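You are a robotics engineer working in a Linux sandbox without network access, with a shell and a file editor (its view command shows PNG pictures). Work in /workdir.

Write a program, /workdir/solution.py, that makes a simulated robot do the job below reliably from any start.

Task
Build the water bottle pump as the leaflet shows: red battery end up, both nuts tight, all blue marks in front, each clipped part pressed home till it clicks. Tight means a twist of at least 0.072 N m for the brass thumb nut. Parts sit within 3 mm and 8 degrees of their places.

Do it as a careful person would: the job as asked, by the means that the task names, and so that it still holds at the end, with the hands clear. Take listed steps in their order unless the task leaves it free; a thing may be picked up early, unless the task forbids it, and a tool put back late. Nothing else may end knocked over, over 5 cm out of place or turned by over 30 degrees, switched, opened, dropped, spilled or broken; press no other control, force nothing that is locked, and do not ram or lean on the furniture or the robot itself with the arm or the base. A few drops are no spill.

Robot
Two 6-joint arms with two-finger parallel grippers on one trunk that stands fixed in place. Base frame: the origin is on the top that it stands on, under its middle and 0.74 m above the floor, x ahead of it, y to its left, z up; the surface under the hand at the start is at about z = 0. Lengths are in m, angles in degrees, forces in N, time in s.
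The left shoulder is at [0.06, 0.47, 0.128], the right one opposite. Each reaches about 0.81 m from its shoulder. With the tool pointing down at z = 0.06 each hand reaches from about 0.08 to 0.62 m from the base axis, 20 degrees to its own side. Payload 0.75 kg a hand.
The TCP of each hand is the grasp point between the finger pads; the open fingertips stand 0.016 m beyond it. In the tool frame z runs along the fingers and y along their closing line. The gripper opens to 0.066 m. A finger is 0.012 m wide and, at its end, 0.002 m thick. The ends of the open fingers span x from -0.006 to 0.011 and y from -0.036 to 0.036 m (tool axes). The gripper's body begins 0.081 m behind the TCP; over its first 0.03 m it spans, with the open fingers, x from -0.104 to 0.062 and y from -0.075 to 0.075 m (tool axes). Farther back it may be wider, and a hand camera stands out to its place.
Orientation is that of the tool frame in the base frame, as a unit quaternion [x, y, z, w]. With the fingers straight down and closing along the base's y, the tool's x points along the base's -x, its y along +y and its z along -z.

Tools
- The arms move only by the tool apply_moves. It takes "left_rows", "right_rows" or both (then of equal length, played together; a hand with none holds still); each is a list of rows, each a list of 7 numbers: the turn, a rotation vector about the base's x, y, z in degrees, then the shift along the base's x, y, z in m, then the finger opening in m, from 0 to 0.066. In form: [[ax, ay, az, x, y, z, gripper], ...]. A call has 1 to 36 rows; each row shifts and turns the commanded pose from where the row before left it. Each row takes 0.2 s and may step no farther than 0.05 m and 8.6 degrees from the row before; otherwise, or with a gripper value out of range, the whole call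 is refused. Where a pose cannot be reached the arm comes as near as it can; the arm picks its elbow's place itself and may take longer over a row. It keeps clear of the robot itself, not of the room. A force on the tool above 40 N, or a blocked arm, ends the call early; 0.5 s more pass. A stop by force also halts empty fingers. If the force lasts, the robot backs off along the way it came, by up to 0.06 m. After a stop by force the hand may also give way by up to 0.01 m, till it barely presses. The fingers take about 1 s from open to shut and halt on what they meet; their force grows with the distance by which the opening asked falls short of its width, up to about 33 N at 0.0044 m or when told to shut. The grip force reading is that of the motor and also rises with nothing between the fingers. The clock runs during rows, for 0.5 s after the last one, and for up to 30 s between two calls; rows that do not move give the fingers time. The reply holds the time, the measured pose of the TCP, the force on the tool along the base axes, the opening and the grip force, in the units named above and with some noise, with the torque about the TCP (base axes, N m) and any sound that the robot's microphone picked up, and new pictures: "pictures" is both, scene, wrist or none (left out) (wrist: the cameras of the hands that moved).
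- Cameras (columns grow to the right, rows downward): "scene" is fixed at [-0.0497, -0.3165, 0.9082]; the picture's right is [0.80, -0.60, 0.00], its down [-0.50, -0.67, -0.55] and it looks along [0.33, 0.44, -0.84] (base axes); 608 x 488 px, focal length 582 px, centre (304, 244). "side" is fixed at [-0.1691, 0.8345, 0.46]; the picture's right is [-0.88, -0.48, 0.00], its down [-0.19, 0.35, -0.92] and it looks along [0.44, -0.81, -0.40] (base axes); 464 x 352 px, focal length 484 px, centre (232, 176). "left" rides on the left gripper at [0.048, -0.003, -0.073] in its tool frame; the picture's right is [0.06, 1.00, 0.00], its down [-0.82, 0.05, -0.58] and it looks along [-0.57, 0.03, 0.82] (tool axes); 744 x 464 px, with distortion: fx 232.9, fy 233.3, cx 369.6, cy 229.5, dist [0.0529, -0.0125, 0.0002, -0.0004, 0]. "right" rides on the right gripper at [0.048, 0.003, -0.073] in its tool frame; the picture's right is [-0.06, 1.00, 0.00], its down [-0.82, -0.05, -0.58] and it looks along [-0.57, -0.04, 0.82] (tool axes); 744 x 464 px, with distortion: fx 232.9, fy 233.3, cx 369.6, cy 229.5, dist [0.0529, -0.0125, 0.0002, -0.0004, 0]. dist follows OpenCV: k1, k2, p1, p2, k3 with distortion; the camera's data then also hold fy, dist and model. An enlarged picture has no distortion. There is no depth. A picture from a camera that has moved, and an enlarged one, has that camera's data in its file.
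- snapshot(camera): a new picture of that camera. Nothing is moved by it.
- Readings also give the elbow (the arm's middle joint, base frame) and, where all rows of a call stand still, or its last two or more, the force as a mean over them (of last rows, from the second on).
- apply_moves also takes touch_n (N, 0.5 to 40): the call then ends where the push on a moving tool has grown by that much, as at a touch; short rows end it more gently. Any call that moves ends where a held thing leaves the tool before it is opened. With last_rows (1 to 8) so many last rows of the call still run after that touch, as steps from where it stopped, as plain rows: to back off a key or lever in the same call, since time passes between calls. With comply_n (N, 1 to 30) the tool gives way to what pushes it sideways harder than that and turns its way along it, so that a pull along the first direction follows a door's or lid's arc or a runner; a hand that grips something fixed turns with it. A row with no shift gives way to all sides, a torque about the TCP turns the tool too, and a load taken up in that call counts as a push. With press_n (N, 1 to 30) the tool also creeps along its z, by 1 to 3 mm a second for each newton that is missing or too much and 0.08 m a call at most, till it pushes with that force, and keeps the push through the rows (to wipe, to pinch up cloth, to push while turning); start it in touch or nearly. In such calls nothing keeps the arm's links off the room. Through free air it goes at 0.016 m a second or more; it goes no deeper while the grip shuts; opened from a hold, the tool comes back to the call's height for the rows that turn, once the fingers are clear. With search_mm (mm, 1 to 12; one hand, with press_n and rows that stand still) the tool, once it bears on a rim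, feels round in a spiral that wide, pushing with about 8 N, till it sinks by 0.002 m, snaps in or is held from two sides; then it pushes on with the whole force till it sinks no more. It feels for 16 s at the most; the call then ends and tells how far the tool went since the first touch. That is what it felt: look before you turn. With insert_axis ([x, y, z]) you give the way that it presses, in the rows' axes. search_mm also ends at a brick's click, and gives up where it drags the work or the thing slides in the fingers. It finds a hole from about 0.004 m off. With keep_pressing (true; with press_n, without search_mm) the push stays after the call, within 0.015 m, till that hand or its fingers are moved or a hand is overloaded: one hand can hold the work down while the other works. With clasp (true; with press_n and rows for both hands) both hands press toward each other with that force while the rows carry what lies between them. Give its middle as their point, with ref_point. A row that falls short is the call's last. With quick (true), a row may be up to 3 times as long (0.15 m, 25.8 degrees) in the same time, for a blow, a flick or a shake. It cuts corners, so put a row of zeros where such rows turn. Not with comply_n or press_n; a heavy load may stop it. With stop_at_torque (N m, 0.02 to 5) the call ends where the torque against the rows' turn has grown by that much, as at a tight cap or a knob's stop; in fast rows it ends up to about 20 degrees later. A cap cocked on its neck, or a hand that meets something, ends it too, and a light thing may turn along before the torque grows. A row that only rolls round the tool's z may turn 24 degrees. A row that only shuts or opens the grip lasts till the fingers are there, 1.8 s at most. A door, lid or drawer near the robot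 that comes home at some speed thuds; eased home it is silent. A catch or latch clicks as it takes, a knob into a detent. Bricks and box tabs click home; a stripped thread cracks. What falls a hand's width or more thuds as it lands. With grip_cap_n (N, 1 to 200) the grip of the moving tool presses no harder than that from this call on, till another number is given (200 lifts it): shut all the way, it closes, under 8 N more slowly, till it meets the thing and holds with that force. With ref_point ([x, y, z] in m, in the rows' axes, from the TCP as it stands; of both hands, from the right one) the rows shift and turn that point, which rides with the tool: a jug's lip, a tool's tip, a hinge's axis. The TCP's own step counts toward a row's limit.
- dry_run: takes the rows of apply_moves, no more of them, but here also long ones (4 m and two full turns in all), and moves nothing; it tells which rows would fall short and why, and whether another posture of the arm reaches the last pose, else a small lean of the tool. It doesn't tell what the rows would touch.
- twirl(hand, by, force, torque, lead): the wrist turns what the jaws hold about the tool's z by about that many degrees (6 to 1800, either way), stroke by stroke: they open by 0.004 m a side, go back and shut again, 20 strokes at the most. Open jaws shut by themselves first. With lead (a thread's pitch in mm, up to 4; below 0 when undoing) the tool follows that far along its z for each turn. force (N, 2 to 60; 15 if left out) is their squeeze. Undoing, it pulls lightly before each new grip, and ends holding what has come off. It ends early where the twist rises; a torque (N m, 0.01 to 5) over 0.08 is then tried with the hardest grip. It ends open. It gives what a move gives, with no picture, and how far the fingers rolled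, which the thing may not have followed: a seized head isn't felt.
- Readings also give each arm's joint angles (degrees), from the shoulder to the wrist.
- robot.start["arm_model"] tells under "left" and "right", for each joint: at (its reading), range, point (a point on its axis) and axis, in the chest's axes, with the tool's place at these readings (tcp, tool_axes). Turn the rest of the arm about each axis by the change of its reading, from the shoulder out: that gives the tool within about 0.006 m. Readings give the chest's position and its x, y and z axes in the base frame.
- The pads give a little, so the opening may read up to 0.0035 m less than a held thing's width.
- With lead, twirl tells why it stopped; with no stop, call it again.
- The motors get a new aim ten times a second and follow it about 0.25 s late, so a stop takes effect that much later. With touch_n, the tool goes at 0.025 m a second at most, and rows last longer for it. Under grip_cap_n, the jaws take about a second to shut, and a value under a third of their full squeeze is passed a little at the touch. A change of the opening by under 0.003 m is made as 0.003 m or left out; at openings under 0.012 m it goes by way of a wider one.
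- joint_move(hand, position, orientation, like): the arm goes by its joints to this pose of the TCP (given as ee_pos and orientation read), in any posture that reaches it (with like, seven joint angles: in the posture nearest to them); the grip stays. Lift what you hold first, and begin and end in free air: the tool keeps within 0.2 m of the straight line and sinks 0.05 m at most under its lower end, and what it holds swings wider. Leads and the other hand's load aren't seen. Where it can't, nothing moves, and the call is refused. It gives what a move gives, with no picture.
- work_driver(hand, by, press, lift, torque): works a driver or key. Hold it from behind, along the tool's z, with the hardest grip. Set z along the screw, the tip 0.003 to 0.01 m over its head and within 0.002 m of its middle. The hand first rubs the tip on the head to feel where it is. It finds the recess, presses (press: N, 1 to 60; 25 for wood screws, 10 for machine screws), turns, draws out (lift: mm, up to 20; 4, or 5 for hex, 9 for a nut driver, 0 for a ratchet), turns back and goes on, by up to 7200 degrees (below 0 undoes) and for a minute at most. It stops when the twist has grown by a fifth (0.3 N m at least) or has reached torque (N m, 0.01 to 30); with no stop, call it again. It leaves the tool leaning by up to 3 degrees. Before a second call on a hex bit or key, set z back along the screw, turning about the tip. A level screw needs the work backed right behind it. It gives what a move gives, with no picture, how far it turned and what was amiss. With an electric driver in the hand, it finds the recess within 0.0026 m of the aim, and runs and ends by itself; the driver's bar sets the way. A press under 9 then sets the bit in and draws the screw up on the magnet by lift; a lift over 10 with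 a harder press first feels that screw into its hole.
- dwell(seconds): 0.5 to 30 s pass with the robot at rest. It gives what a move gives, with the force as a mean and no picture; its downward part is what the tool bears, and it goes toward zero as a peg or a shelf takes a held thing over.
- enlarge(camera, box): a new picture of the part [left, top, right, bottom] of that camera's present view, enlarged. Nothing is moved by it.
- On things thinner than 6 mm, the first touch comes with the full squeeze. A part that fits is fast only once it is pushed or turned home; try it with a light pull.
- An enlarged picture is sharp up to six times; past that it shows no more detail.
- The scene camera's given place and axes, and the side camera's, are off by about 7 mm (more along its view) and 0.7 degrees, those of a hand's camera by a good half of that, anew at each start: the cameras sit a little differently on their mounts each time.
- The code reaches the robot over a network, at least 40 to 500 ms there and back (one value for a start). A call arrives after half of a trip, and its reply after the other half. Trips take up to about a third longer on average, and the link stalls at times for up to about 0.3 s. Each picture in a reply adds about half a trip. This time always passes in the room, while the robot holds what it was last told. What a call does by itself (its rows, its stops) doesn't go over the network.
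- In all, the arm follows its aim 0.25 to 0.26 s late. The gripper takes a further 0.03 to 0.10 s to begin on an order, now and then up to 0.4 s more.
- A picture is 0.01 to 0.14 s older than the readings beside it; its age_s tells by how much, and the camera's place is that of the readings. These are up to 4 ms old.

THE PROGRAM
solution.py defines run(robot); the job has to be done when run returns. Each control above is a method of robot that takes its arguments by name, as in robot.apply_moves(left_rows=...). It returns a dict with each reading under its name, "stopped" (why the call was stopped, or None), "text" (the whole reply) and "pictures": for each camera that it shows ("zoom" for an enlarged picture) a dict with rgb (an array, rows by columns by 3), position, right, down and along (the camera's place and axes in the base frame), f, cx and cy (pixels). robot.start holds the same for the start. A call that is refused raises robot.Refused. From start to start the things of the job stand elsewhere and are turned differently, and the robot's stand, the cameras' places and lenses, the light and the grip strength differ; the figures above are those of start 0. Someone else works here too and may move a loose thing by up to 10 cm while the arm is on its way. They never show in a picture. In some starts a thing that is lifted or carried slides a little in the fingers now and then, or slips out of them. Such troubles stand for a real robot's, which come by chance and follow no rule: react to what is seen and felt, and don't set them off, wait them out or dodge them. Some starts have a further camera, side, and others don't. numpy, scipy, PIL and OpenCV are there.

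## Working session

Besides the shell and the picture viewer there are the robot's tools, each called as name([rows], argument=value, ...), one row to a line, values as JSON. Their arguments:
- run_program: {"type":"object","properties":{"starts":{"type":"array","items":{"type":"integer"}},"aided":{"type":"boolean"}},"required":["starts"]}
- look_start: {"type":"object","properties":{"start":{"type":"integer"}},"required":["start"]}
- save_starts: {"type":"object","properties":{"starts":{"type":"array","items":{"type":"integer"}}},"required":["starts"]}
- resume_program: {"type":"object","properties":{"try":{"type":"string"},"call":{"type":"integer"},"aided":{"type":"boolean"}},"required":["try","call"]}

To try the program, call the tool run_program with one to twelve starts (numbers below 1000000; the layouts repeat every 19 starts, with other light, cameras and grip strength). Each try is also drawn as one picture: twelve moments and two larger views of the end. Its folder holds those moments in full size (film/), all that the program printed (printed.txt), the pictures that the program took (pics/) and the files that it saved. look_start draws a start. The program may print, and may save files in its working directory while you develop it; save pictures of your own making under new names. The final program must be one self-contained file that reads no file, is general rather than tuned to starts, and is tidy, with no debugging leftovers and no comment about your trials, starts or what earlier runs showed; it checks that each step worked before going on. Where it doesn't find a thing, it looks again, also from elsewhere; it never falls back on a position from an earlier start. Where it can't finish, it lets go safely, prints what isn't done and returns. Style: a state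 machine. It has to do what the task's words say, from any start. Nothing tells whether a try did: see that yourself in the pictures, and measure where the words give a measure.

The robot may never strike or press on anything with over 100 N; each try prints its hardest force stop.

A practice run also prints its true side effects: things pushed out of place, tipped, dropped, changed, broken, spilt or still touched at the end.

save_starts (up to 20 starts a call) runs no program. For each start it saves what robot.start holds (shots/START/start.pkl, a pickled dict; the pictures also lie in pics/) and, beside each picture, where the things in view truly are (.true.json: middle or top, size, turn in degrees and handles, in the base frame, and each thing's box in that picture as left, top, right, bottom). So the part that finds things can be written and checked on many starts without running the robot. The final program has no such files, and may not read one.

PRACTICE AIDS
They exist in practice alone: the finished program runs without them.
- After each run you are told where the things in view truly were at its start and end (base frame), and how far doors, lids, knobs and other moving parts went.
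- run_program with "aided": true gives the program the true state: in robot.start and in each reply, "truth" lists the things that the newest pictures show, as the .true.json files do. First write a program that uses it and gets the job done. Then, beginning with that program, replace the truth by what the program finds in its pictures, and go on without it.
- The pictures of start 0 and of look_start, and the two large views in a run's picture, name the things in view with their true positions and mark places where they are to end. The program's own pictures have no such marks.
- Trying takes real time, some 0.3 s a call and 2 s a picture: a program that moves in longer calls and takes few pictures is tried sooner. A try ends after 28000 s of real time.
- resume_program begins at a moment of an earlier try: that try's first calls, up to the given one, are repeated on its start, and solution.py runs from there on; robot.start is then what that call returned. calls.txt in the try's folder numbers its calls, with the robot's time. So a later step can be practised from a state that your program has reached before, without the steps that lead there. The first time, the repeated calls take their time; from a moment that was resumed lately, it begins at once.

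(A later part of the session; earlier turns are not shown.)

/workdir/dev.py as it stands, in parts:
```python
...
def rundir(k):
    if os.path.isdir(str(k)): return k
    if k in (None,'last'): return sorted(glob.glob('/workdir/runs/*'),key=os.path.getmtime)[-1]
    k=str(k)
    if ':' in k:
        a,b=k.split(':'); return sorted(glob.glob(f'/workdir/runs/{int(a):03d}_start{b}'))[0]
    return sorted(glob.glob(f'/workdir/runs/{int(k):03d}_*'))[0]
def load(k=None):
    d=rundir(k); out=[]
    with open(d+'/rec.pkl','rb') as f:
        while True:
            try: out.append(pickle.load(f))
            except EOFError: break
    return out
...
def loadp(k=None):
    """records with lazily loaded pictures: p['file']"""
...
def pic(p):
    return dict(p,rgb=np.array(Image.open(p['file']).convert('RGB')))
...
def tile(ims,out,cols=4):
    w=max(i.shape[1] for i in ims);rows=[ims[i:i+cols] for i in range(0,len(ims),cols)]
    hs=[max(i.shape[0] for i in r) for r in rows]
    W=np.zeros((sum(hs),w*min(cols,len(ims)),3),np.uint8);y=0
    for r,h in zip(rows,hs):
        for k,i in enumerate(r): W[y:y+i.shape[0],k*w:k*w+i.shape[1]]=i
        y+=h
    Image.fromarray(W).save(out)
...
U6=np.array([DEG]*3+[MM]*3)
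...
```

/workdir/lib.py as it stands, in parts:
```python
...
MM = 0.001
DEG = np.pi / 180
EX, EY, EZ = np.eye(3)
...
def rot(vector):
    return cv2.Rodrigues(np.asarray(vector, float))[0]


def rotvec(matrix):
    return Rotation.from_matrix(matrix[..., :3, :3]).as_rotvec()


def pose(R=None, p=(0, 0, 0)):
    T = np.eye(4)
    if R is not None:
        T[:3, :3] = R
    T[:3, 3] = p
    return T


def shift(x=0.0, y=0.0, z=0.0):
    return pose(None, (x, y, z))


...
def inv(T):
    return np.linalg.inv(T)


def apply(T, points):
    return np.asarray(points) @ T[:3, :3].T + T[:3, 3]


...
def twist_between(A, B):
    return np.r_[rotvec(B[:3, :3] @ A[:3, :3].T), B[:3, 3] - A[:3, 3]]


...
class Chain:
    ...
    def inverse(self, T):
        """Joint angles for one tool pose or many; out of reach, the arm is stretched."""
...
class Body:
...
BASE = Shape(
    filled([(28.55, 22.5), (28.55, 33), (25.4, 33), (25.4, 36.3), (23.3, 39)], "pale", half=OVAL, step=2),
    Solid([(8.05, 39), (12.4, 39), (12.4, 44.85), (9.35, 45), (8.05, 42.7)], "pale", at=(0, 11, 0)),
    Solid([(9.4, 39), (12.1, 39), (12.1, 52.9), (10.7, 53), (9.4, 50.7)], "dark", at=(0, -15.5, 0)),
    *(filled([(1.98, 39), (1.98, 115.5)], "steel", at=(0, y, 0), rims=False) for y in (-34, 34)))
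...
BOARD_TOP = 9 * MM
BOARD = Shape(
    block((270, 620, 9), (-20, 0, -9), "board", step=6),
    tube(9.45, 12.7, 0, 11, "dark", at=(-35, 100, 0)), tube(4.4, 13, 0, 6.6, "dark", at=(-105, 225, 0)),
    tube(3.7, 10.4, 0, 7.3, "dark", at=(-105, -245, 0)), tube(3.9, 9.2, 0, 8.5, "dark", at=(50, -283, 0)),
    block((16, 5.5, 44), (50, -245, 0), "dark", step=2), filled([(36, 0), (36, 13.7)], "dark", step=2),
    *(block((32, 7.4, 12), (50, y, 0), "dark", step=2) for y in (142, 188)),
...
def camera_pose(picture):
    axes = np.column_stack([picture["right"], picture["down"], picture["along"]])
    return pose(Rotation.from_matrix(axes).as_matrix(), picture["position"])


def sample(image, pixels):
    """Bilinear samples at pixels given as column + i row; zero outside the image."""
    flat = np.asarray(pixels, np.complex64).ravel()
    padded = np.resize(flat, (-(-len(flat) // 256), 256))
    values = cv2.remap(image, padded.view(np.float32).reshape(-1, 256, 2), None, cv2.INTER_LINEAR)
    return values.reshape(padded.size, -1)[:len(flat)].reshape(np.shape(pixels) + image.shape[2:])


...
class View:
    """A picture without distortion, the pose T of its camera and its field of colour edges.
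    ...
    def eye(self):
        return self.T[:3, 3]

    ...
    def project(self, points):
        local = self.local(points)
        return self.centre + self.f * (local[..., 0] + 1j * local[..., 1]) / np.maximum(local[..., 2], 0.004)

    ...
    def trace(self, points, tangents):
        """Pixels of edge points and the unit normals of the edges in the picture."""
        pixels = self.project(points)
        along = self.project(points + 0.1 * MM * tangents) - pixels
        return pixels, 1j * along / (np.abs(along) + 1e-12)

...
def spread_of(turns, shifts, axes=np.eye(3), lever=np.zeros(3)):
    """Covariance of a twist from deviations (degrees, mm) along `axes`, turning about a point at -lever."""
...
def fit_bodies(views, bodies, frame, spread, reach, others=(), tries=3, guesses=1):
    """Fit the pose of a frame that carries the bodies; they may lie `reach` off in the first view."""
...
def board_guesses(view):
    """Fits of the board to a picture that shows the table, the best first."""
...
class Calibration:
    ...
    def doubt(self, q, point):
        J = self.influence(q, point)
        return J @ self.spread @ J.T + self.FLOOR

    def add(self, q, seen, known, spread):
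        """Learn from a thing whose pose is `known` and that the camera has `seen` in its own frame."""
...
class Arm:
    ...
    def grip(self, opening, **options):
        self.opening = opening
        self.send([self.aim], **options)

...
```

View /workdir/v/a.png

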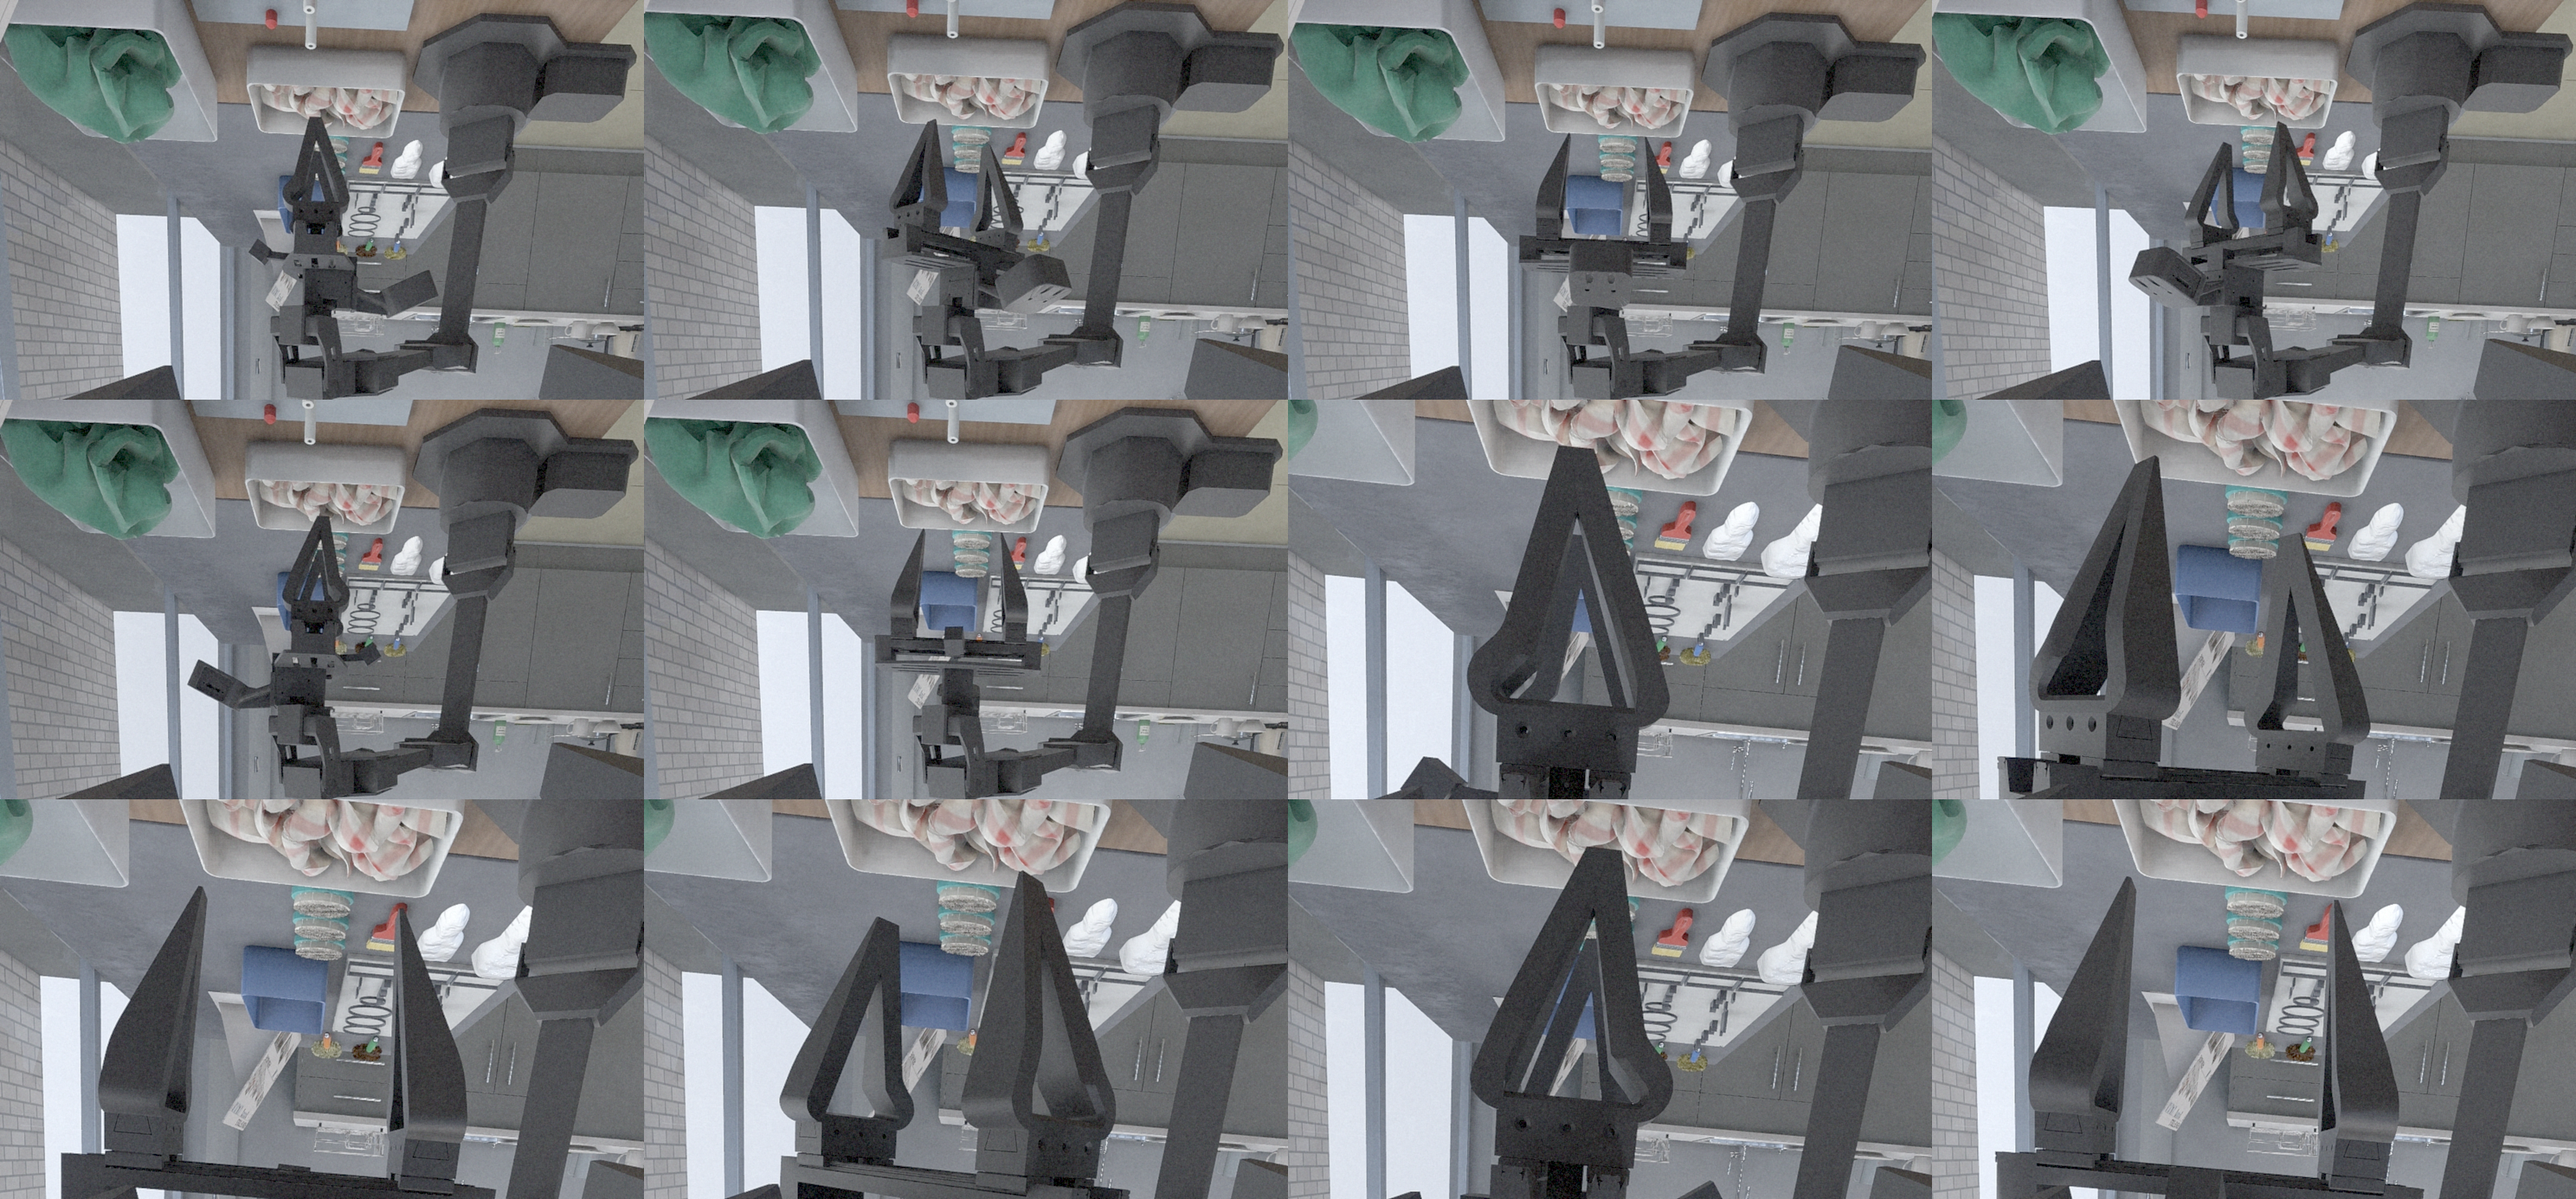

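```bash
cd /workdir && cat > t8.py <<'E'
from dev import *
import time
R=loadp(11);S0=R[0][2];p=pic(S0['pictures']['scene'])
T=board_guesses(View(p,camera_pose(p)))[0].T
F=pose(rot(EZ*rotvec(T)[2]),[*T[:2,3],BOARD_TOP]);K=F@shift(z=.045)
class Rb: start=S0
def fingers(w,m):
    return [np.array([[x+np.sign(x)*m,s*(w/2+y+(m if y else -m)),z+m] for x,y,z in [(a,b,16) for a in(-6,9) for b in(0,3)]+[(a,b,-55) for a in(-30,30) for b in(0,24)]])*MM for s in(-1,1)]
for h in ('left','right'):
    A=Arm(Rb,h);cal=A.calibration
    for k,(n,kw,r) in enumerate([x for x in R if x[0]=='enlarge' and x[1]['camera']==h][:14]):
        p=pic(r['pictures']['zoom']);A.q=A.chain.inverse(camera_pose(p)@inv(cal.drawn_mount));t=time.time()
        v=View(p,A.camera,[apply(A.T,f) for f in fingers(66,5)])
        S=cal.doubt(A.q,K[:3,3]);reach=2.5*np.sqrt(np.trace(S[3:,3:])/2)
        f=fit_bodies([v],[Body(BASE,F),Body(BOARD,F)],K,S+spread_of(1,3),reach+.003,tries=8 if k<3 else 3,guesses=40 if k<3 else 5)
        print(h,k,round(reach/MM,1),round(f.score,2),f.count,twist_between(K,f.T)/U6,round(time.time()-t,2))
        if f.score>.4: cal.add(A.q,inv(v.T)@f.T,K,f.spread)
    U=np.r_[[DEG]*9,[MM]*3,[DEG]*3,[MM]*3];print(cal.errors/U)
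E
python3 t8.py
```

```text
left 0 76.5 0.47 608 [ -1.14   0.23  -0.06   5.51 -18.96  14.21] 0.15
left 1 7.1 0.59 618 [-2.34 -0.93  0.55  7.62  1.93  6.02] 0.1
left 2 2.2 0.64 572 [-1.18  0.28 -0.01 -1.92  1.08  1.49] 0.09
left 3 2.9 0.62 540 [-0.43  0.02  0.27  0.31 -0.94  0.16] 0.06
left 4 1.8 0.63 610 [-0.12  0.27 -0.04 -0.27 -0.4   0.5 ] 0.06
left 5 0.7 0.63 606 [0.05 0.28 0.04 0.   0.36 0.59] 0.06
left 6 0.8 0.64 584 [-0.11  0.13 -0.05  0.03  0.08 -0.58] 0.06
left 7 1.0 0.66 590 [-0.34 -0.09 -0.2  -0.3  -0.59  0.44] 0.06
left 8 2.3 0.7 571 [-0.61 -0.06  0.17  0.58 -0.28  2.27] 0.06
left 9 1.8 0.73 663 [-0.15  0.15 -0.17  0.1  -1.04  1.57] 0.06
left 10 1.4 0.75 691 [ 0.01  0.06  0.   -0.15 -0.12  0.64] 0.06
left 11 0.8 0.69 595 [ 0.15 -0.   -0.04 -0.04  1.03 -0.69] 0.06
left 12 0.7 0.72 641 [-0.32  0.24 -0.26 -0.01 -0.53  0.58] 0.06
left 13 0.8 0.71 616 [-0.05 -0.17  0.04 -0.47 -0.19  0.65] 0.06
[-0.13  0.03  0.39  3.33  1.35 -1.28  0.03 -0.35 -0.87 -6.3  -6.96 -2.54  0.12 -0.12  0.01 -0.05  6.45  2.98]
right 0 80.6 0.59 676 [ 1.31  4.99 -4.76 -7.74  3.54 11.31] 0.14
right 1 5.3 0.57 629 [ 0.01 -0.08  0.13  0.31 -2.5  -1.13] 0.1
right 2 1.9 0.57 625 [ 0.01 -0.08  0.1   0.35 -0.27  0.05] 0.09
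right 3 3.4 0.56 663 [-0.36  0.08 -0.08  0.87 -1.01 -1.13] 0.06
right 4 0.9 0.55 631 [ 0.01  0.03 -0.03 -0.01  0.07  0.08] 0.06
right 5 0.8 0.57 623 [ 0.02 -0.04  0.03 -0.   -0.19 -0.14] 0.06
right 6 2.0 0.58 666 [-0.01 -0.01  0.05 -0.13 -0.6   0.04] 0.07
right 7 0.7 0.58 678 [ 0.01 -0.03  0.05  0.06 -0.04 -0.14] 0.07
right 8 0.8 0.57 627 [ 0.02 -0.06  0.12  0.08 -0.05 -0.25] 0.06
right 9 0.6 0.57 653 [ 0.01 -0.06  0.08  0.29 -0.03 -0.09] 0.06
right 10 0.6 0.56 666 [ 0.05 -0.04 -0.01 -0.05  0.13  0.07] 0.06
right 11 0.6 0.57 622 [-0.07  0.07  0.02 -0.34  0.09  0.75] 0.06
right 12 0.8 0.61 707 [-0.01  0.04  0.07 -0.25  0.25  0.88] 0.06
right 13 0.7 0.61 707 [-0.03  0.13 -0.02 -0.02  0.03  0.01] 0.06
[  0.39  -0.16   0.08  -3.21  -0.61  -4.72   0.04   0.06   0.88 -10.61  -2.87  -2.48   0.2    0.    -0.09  -4.89  -5.74   7.78]
```

```bash
cd /workdir && sed -i 's/^for h in (.left.,.right.):/AR={}\nfor h in ("left","right"):/; s/A=Arm(Rb,h);/A=AR[h]=Arm(Rb,h);/; s/^        print(h,k.*$//' t8.py && cat >> t8.py <<'E'
O=pickle.load(open(rundir(11)+'/out.pkl','rb'));E=[x for x in R if x[0]=='enlarge'][28:];out=[];L,Rr=AR['left'],AR['right'];i=0
for n,kw,r in E:
    p=r['pictures']['zoom'];A=AR[kw['camera']];A.q=A.chain.inverse(camera_pose(p)@inv(A.calibration.drawn_mount))
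    if A is Rr or i>=26: out.append((O[i][0],O[i][1],inv(L.T)@A.camera,O[i][4]));i+=1
pickle.dump(out,open('v/grip.pkl','wb'))
E
python3 t8.py; cat >> dev.py <<'E'
def ortho(v,T,a,b,ra,rb,res,grid=10,gam=.55):
    """plane through T's origin spanned by axes a (right), b (up); mm"""
    x,y=np.meshgrid(np.arange(*ra,res),np.arange(rb[1],rb[0],-res))
    im=sample(v.rgb,v.project(apply(T,(x[...,None]*a+y[...,None]*b)*MM)));im=(255*(im/255.)**gam).astype(np.uint8);o=im.copy()
    for u in range(-(-ra[0]//grid)*grid,ra[1],grid):
        c=int((u-ra[0])/res);cv2.line(o,(c,0),(c,len(o)),(255,255,0));cv2.putText(im,str(u),(c-10,12),0,.38,(0,255,255))
    for u in range(-(-rb[0]//grid)*grid,rb[1],grid):
        c=int((rb[1]-u)/res);cv2.line(o,(0,c),(o.shape[1],c),(255,255,0));cv2.putText(im,str(u),(0,c-2),0,.38,(0,255,255))
    return cv2.addWeighted(im,.8,o,.2,0)
E
cat > t9.py <<'E'
from dev import *
O=pickle.load(open('v/grip.pkl','rb'));V=[View(o[1],o[2]) for o in O]
for i in (0,2,4,6,9,12,15,18,21,24,26): print(i,O[i][0],V[i].eye/MM,O[i][3])
tile([ortho(V[4],np.eye(4),EX,-EZ,(-130,90),(-25,240),.34,20),ortho(V[6],shift(x=.015),EY,-EZ,(-110,110),(-25,240),.34,20),ortho(V[2],shift(x=-.09),EY,-EZ,(-110,110),(-25,240),.34,20),
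 ortho(V[18],np.eye(4),EX,-EZ,(-45,45),(-22,90),.14),ortho(V[21],shift(x=.008),EY,-EZ,(-15,75),(-22,90),.14),ortho(V[12],shift(x=-.005),EY,-EZ,(-45,45),(-22,90),.14)],'v/a.png',3)
E
python3 t9.py
```

```text
[-0.13  0.03  0.39  3.33  1.35 -1.28  0.03 -0.35 -0.87 -6.3  -6.96 -2.54  0.12 -0.12  0.01 -0.05  6.45  2.98]
[  0.39  -0.16   0.08  -3.21  -0.61  -4.72   0.04   0.06   0.88 -10.61  -2.87  -2.48   0.2    0.    -0.09  -4.89  -5.74   7.78]
0 (0.5, -180, 66) [  -7.03  482.87 -177.34] 0.066
2 (0.5, -90, 66) [-484.16  -10.23 -179.03] 0.066
4 (0.5, 0, 66) [   8.35 -484.78 -176.61] 0.066
6 (0.5, 90, 66) [ 485.42    9.11 -176.13] 0.066
9 (0.24, -90, 66) [-224.42   -6.55  -68.55] 0.066
12 (0.24, -90, 0) [-224.42   -6.55  -68.55] 0.0
15 (0.24, 0, 66) [   6.33 -226.29  -73.53] 0.066
18 (0.24, 0, 0) [   6.33 -226.29  -73.53] 0.0
21 (0.24, 90, 66) [224.42   8.27 -68.77] 0.066
24 (0.24, 90, 0) [224.31   8.27 -68.77] 0.0
26 ('own', 0.066) [ 48.14   3.43 -70.6 ] 0.066
```

View /workdir/v/a.png

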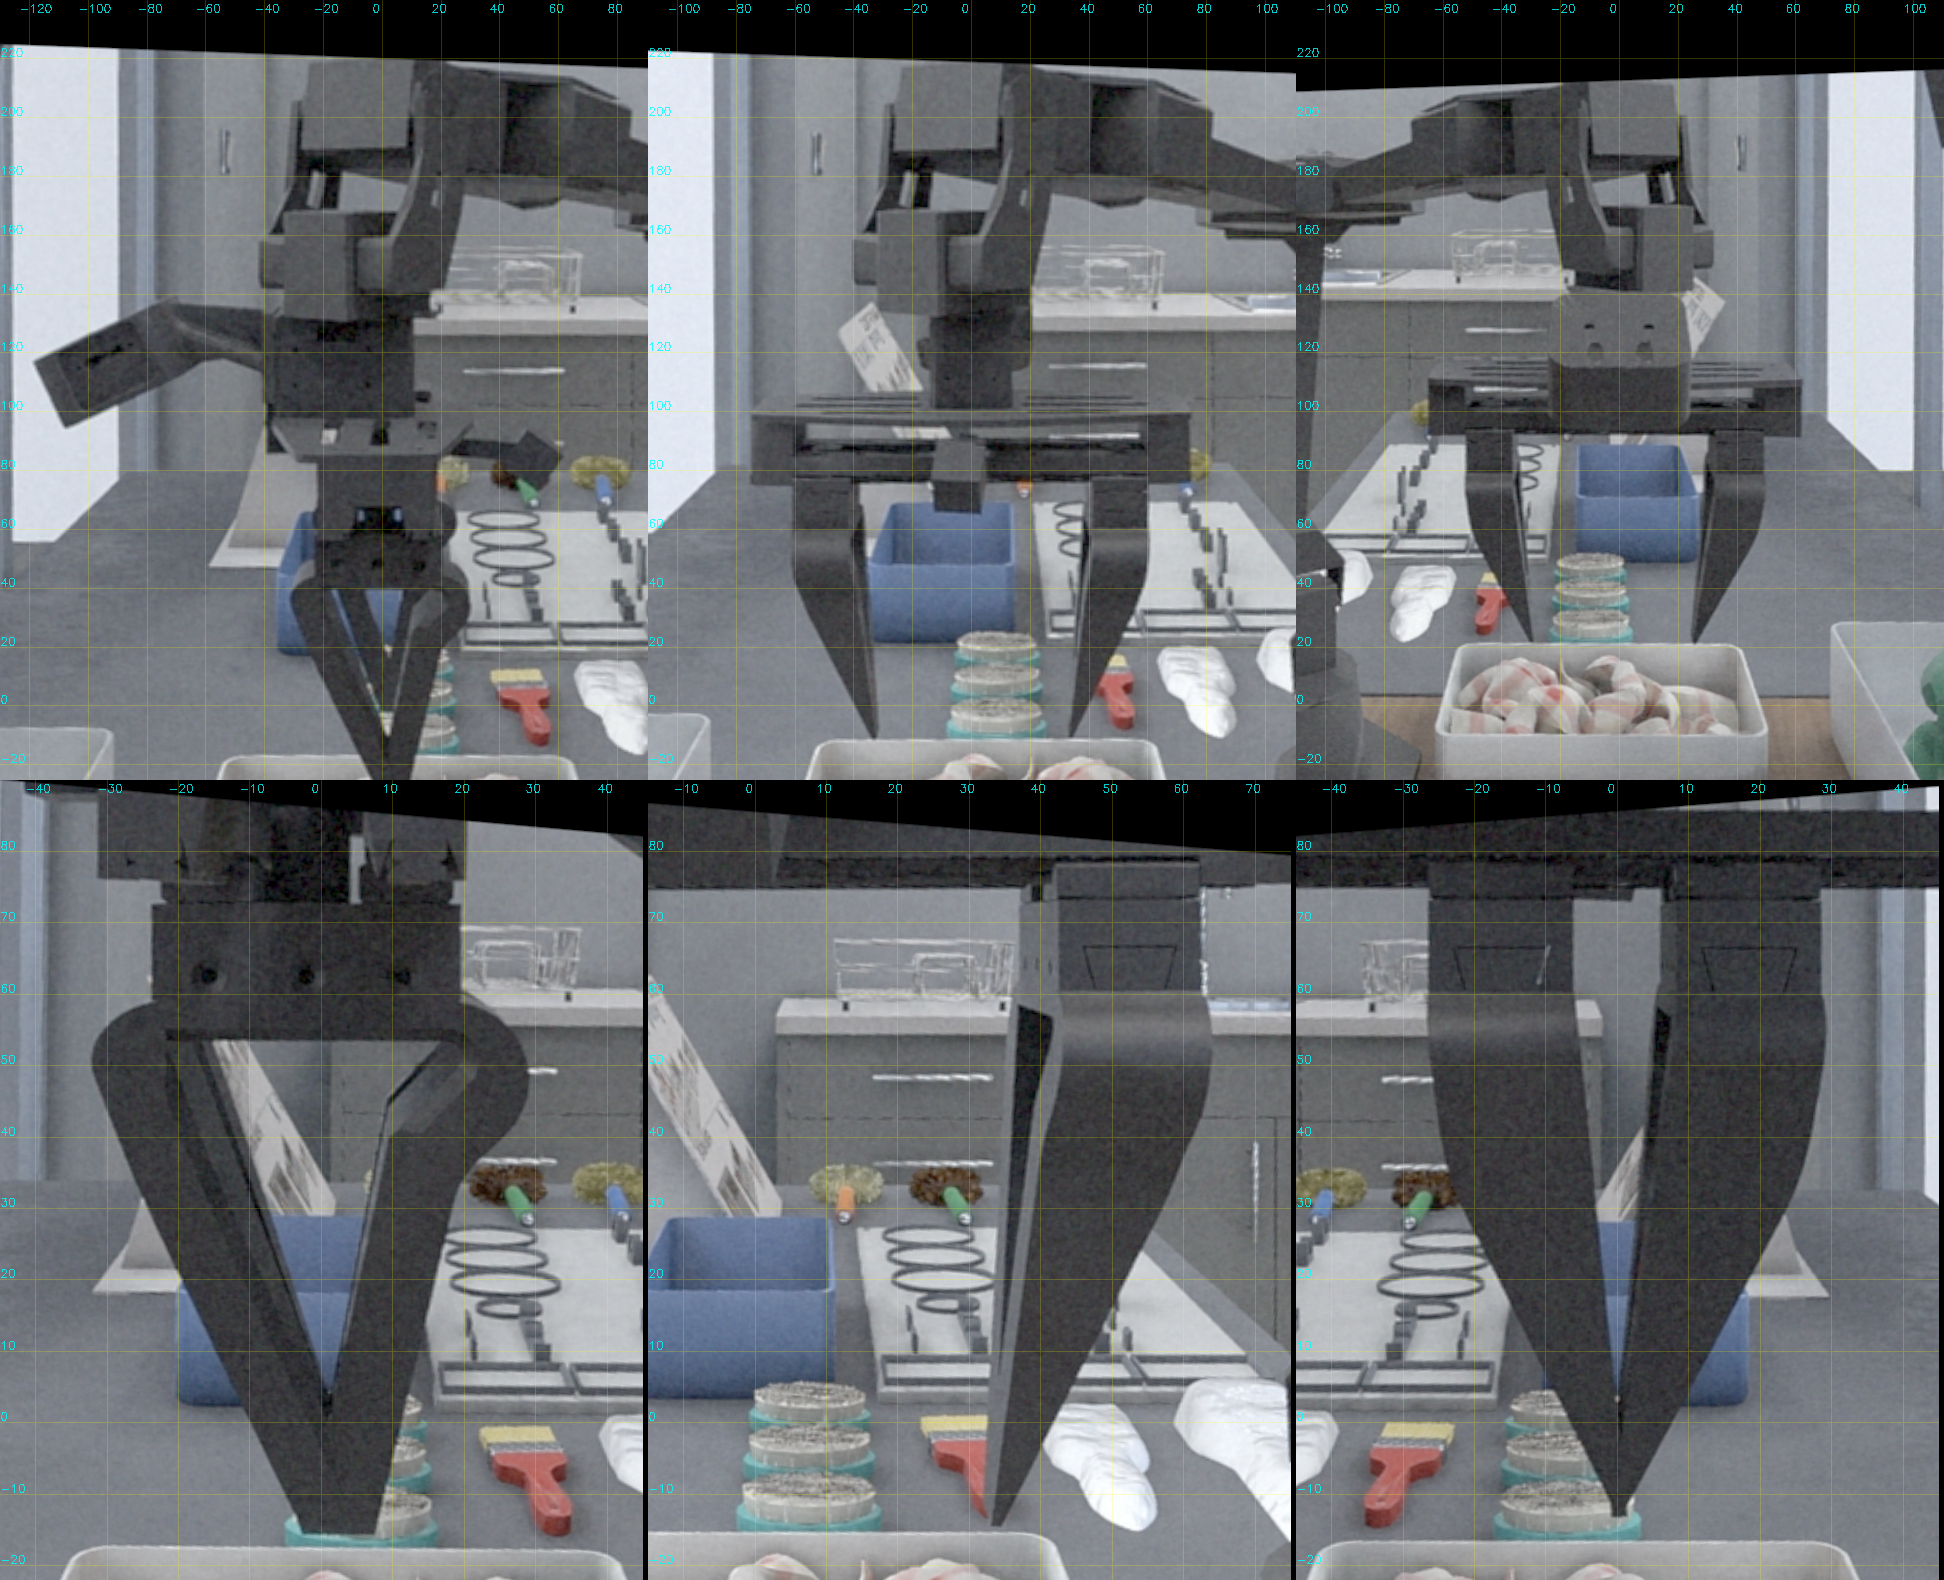

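```bash
cd /workdir && ls && cat mk.sh devhead.py && wc -l src/*.py && cat src/a_geom.py
```

```text
__pycache__
bundle.py
dev.py
devhead.py
exp
lib.py
mk.sh
mont.py
pics
runs
shots
solution.py
src
start0
t1.py
t2.py
t3.py
t4.py
t5.py
t6.py
t7.py
t8.py
t9.py
tru.py
v
#!/bin/bash
# mk.sh exp/x.py : library + dev helpers + experiment
cd /workdir; cat src/*.py devhead.py "$@" > solution.py; python3 -m py_compile solution.py; cat src/*.py > lib.py

# ---- development only ----
import pickle as _pk, time as _tm, sys as _sys
_LOG = open('log.txt', 'w', buffering=1)
def log(*a):
    print(*[np.round(x, 4).tolist() if isinstance(x, np.ndarray) else round(float(x), 4) if isinstance(x, float) else x for x in a], file=_LOG)
class Rec:
    def __init__(s, robot):
        s._r = robot; s.start = robot.start; s.Refused = robot.Refused
        s._f = open('rec.pkl', 'wb'); s.n = 0; s.spent = {}
        s._put('start', {}, robot.start)
    def _put(s, name, kw, r):
        r = dict(r)
        r['pictures'] = {c: dict(p, rgb=None) for c, p in r.get('pictures', {}).items()}
        _pk.dump((name, kw, r), s._f); s._f.flush()
    def __getattr__(s, name):
        f = getattr(s._r, name)
        def call(**kw):
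            t = _tm.time()
            r = f(**kw)
            s.n += 1
            c = s.spent.setdefault(name, [0, 0]); c[0] += 1; c[1] = round(c[1] + _tm.time() - t, 2)
            s._put(name, kw, r)
            return r
        return call
  142 src/a_geom.py
  191 src/b_shapes.py
   44 src/c_parts.py
  225 src/d_vision.py
  208 src/e_arm.py
  810 total
import itertools
from dataclasses import dataclass, field

import cv2
import numpy as np
from scipy.spatial.transform import Rotation

MM = 0.001
DEG = np.pi / 180
EX, EY, EZ = np.eye(3)


# ---------------------------------------------------------------------------
# Geometry: poses are 4 x 4 matrices, twists are [turn, shift]
# ---------------------------------------------------------------------------

def norm(v):
    return np.sqrt((np.asarray(v) ** 2).sum(-1))


def unit(v):
    return v / np.maximum(norm(v), 1e-12)[..., None]


def rot(vector):
    return cv2.Rodrigues(np.asarray(vector, float))[0]


def rotvec(matrix):
    return Rotation.from_matrix(matrix[..., :3, :3]).as_rotvec()


def pose(R=None, p=(0, 0, 0)):
    T = np.eye(4)
    if R is not None:
        T[:3, :3] = R
    T[:3, 3] = p
    return T


def shift(x=0.0, y=0.0, z=0.0):
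    return pose(None, (x, y, z))


def turn(axis, degrees):
    return pose(rot(np.asarray(axis) * degrees * DEG))


def inv(T):
    return np.linalg.inv(T)


def apply(T, points):
    return np.asarray(points) @ T[:3, :3].T + T[:3, 3]


def nudged(T, twist):
    """T turned about its own origin and shifted, both along the outer axes."""
    return pose(rot(twist[:3]) @ T[:3, :3], T[:3, 3] + twist[3:])


def twist_between(A, B):
    return np.r_[rotvec(B[:3, :3] @ A[:3, :3].T), B[:3, 3] - A[:3, 3]]


def swing(a, b):
    """The shortest rotation that takes direction a to direction b."""
    axis = np.cross(a, b)
    if norm(axis) < 1e-9:
        return np.eye(3) if a @ b > 0 else rot(np.pi * unit(np.cross(a, EX + 0.3 * EY)))
    return rot(unit(axis) * np.arctan2(norm(axis), a @ b))


def angle(a, b):
    return np.arctan2(norm(np.cross(a, b)), np.dot(a, b))


def wrap(a):
    return (a + np.pi) % (2 * np.pi) - np.pi


class Chain:
    """Kinematics of one arm: waist, shoulder, elbow and a three-axis wrist."""

    JOINTS = [0, 1, 3, 4, 5, 6]

    def __init__(self, model, chest):
        at = np.array(model["at"])[self.JOINTS] * DEG
        points = np.array(model["point"])[self.JOINTS] + chest
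        axes = np.array(model["axis"])[self.JOINTS]
        self.shoulder, elbow, wrist = points[1], points[2], points[4]
        tcp = np.array(model["tcp"]) + chest
        self.upper, self.fore, self.hand = norm(elbow - self.shoulder), norm(wrist - elbow), norm(tcp - wrist)
        self.signs = np.sign([axes[0, 2], 1, 1, axes[3] @ (wrist - elbow), 1, axes[5] @ (tcp - wrist)])
        self.limits = np.sort(np.array(model["range"])[self.JOINTS] * DEG * self.signs[:, None], axis=1)
        rise = elbow - self.shoulder
        self.crook = np.arctan2(rise @ np.cross(axes[1], EZ), rise[2]) - at[1]

    def from_reading(self, angles):
        return np.array(angles)[self.JOINTS] * DEG * self.signs

    def to_reading(self, q):
        return np.insert(q * self.signs / DEG, 2, 0.0).tolist()

    def links(self, q):
        """The tool's pose, and a point on and the direction of each joint's axis."""
        R1 = rot(EZ * q[0])
        R3 = R1 @ rot(EY * (q[1] + q[2]))
        R4 = R3 @ rot(EZ * q[3])
        R6 = R4 @ rot(EY * q[4]) @ rot(EZ * q[5])
        elbow = self.shoulder + self.upper * (R1 @ rot(EY * (q[1] + self.crook)))[:, 2]
        wrist = elbow + self.fore * R3[:, 2]
        points = np.array([self.shoulder, self.shoulder, elbow, wrist, wrist, wrist])
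        axes = np.array([EZ, R1[:, 1], R1[:, 1], R3[:, 2], R4[:, 1], R6[:, 2]])
        return pose(R6, wrist + self.hand * R6[:, 2]), points, axes

    def forward(self, q):
        return self.links(q)[0]

    def jacobian(self, q):
        T, points, axes = self.links(q)
        return np.vstack([axes.T, np.cross(axes, T[:3, 3] - points).T])

    def inverse(self, T):
        """Joint angles for one tool pose or many; out of reach, the arm is stretched."""
        R = T[..., :3, :3]
        w = T[..., :3, 3] - self.hand * R[..., 2] - self.shoulder
        reach = norm(w)
        q0 = np.arctan2(w[..., 1], w[..., 0])
        cosine = (reach ** 2 - self.upper ** 2 - self.fore ** 2) / (2 * self.upper * self.fore)
        bend = np.arccos(np.clip(cosine, -1, 1))
        lean = (np.arccos(w[..., 2] / reach)
                - np.arctan2(self.fore * np.sin(bend), self.upper + self.fore * np.cos(bend)))
        forearm = Rotation.from_euler("ZY", np.stack([q0, lean + bend], -1).reshape(-1, 2)).as_matrix()
        W = np.swapaxes(forearm.reshape(R.shape), -1, -2) @ R
        return np.stack([q0, lean - self.crook, bend + self.crook, np.arctan2(W[..., 1, 2], W[..., 0, 2]),
                         np.arccos(np.clip(W[..., 2, 2], -1, 1)), np.arctan2(W[..., 2, 1], -W[..., 2, 0])], -1)

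    def room(self, q):
        """How far (rad) the joints are from their limits and from a stretched elbow or wrist."""
        room = np.minimum(q - self.limits[:, 0], self.limits[:, 1] - q).min(-1)
        return np.minimum(room, np.minimum(q[..., 2] - self.crook, q[..., 4]) - 10 * DEG)
```

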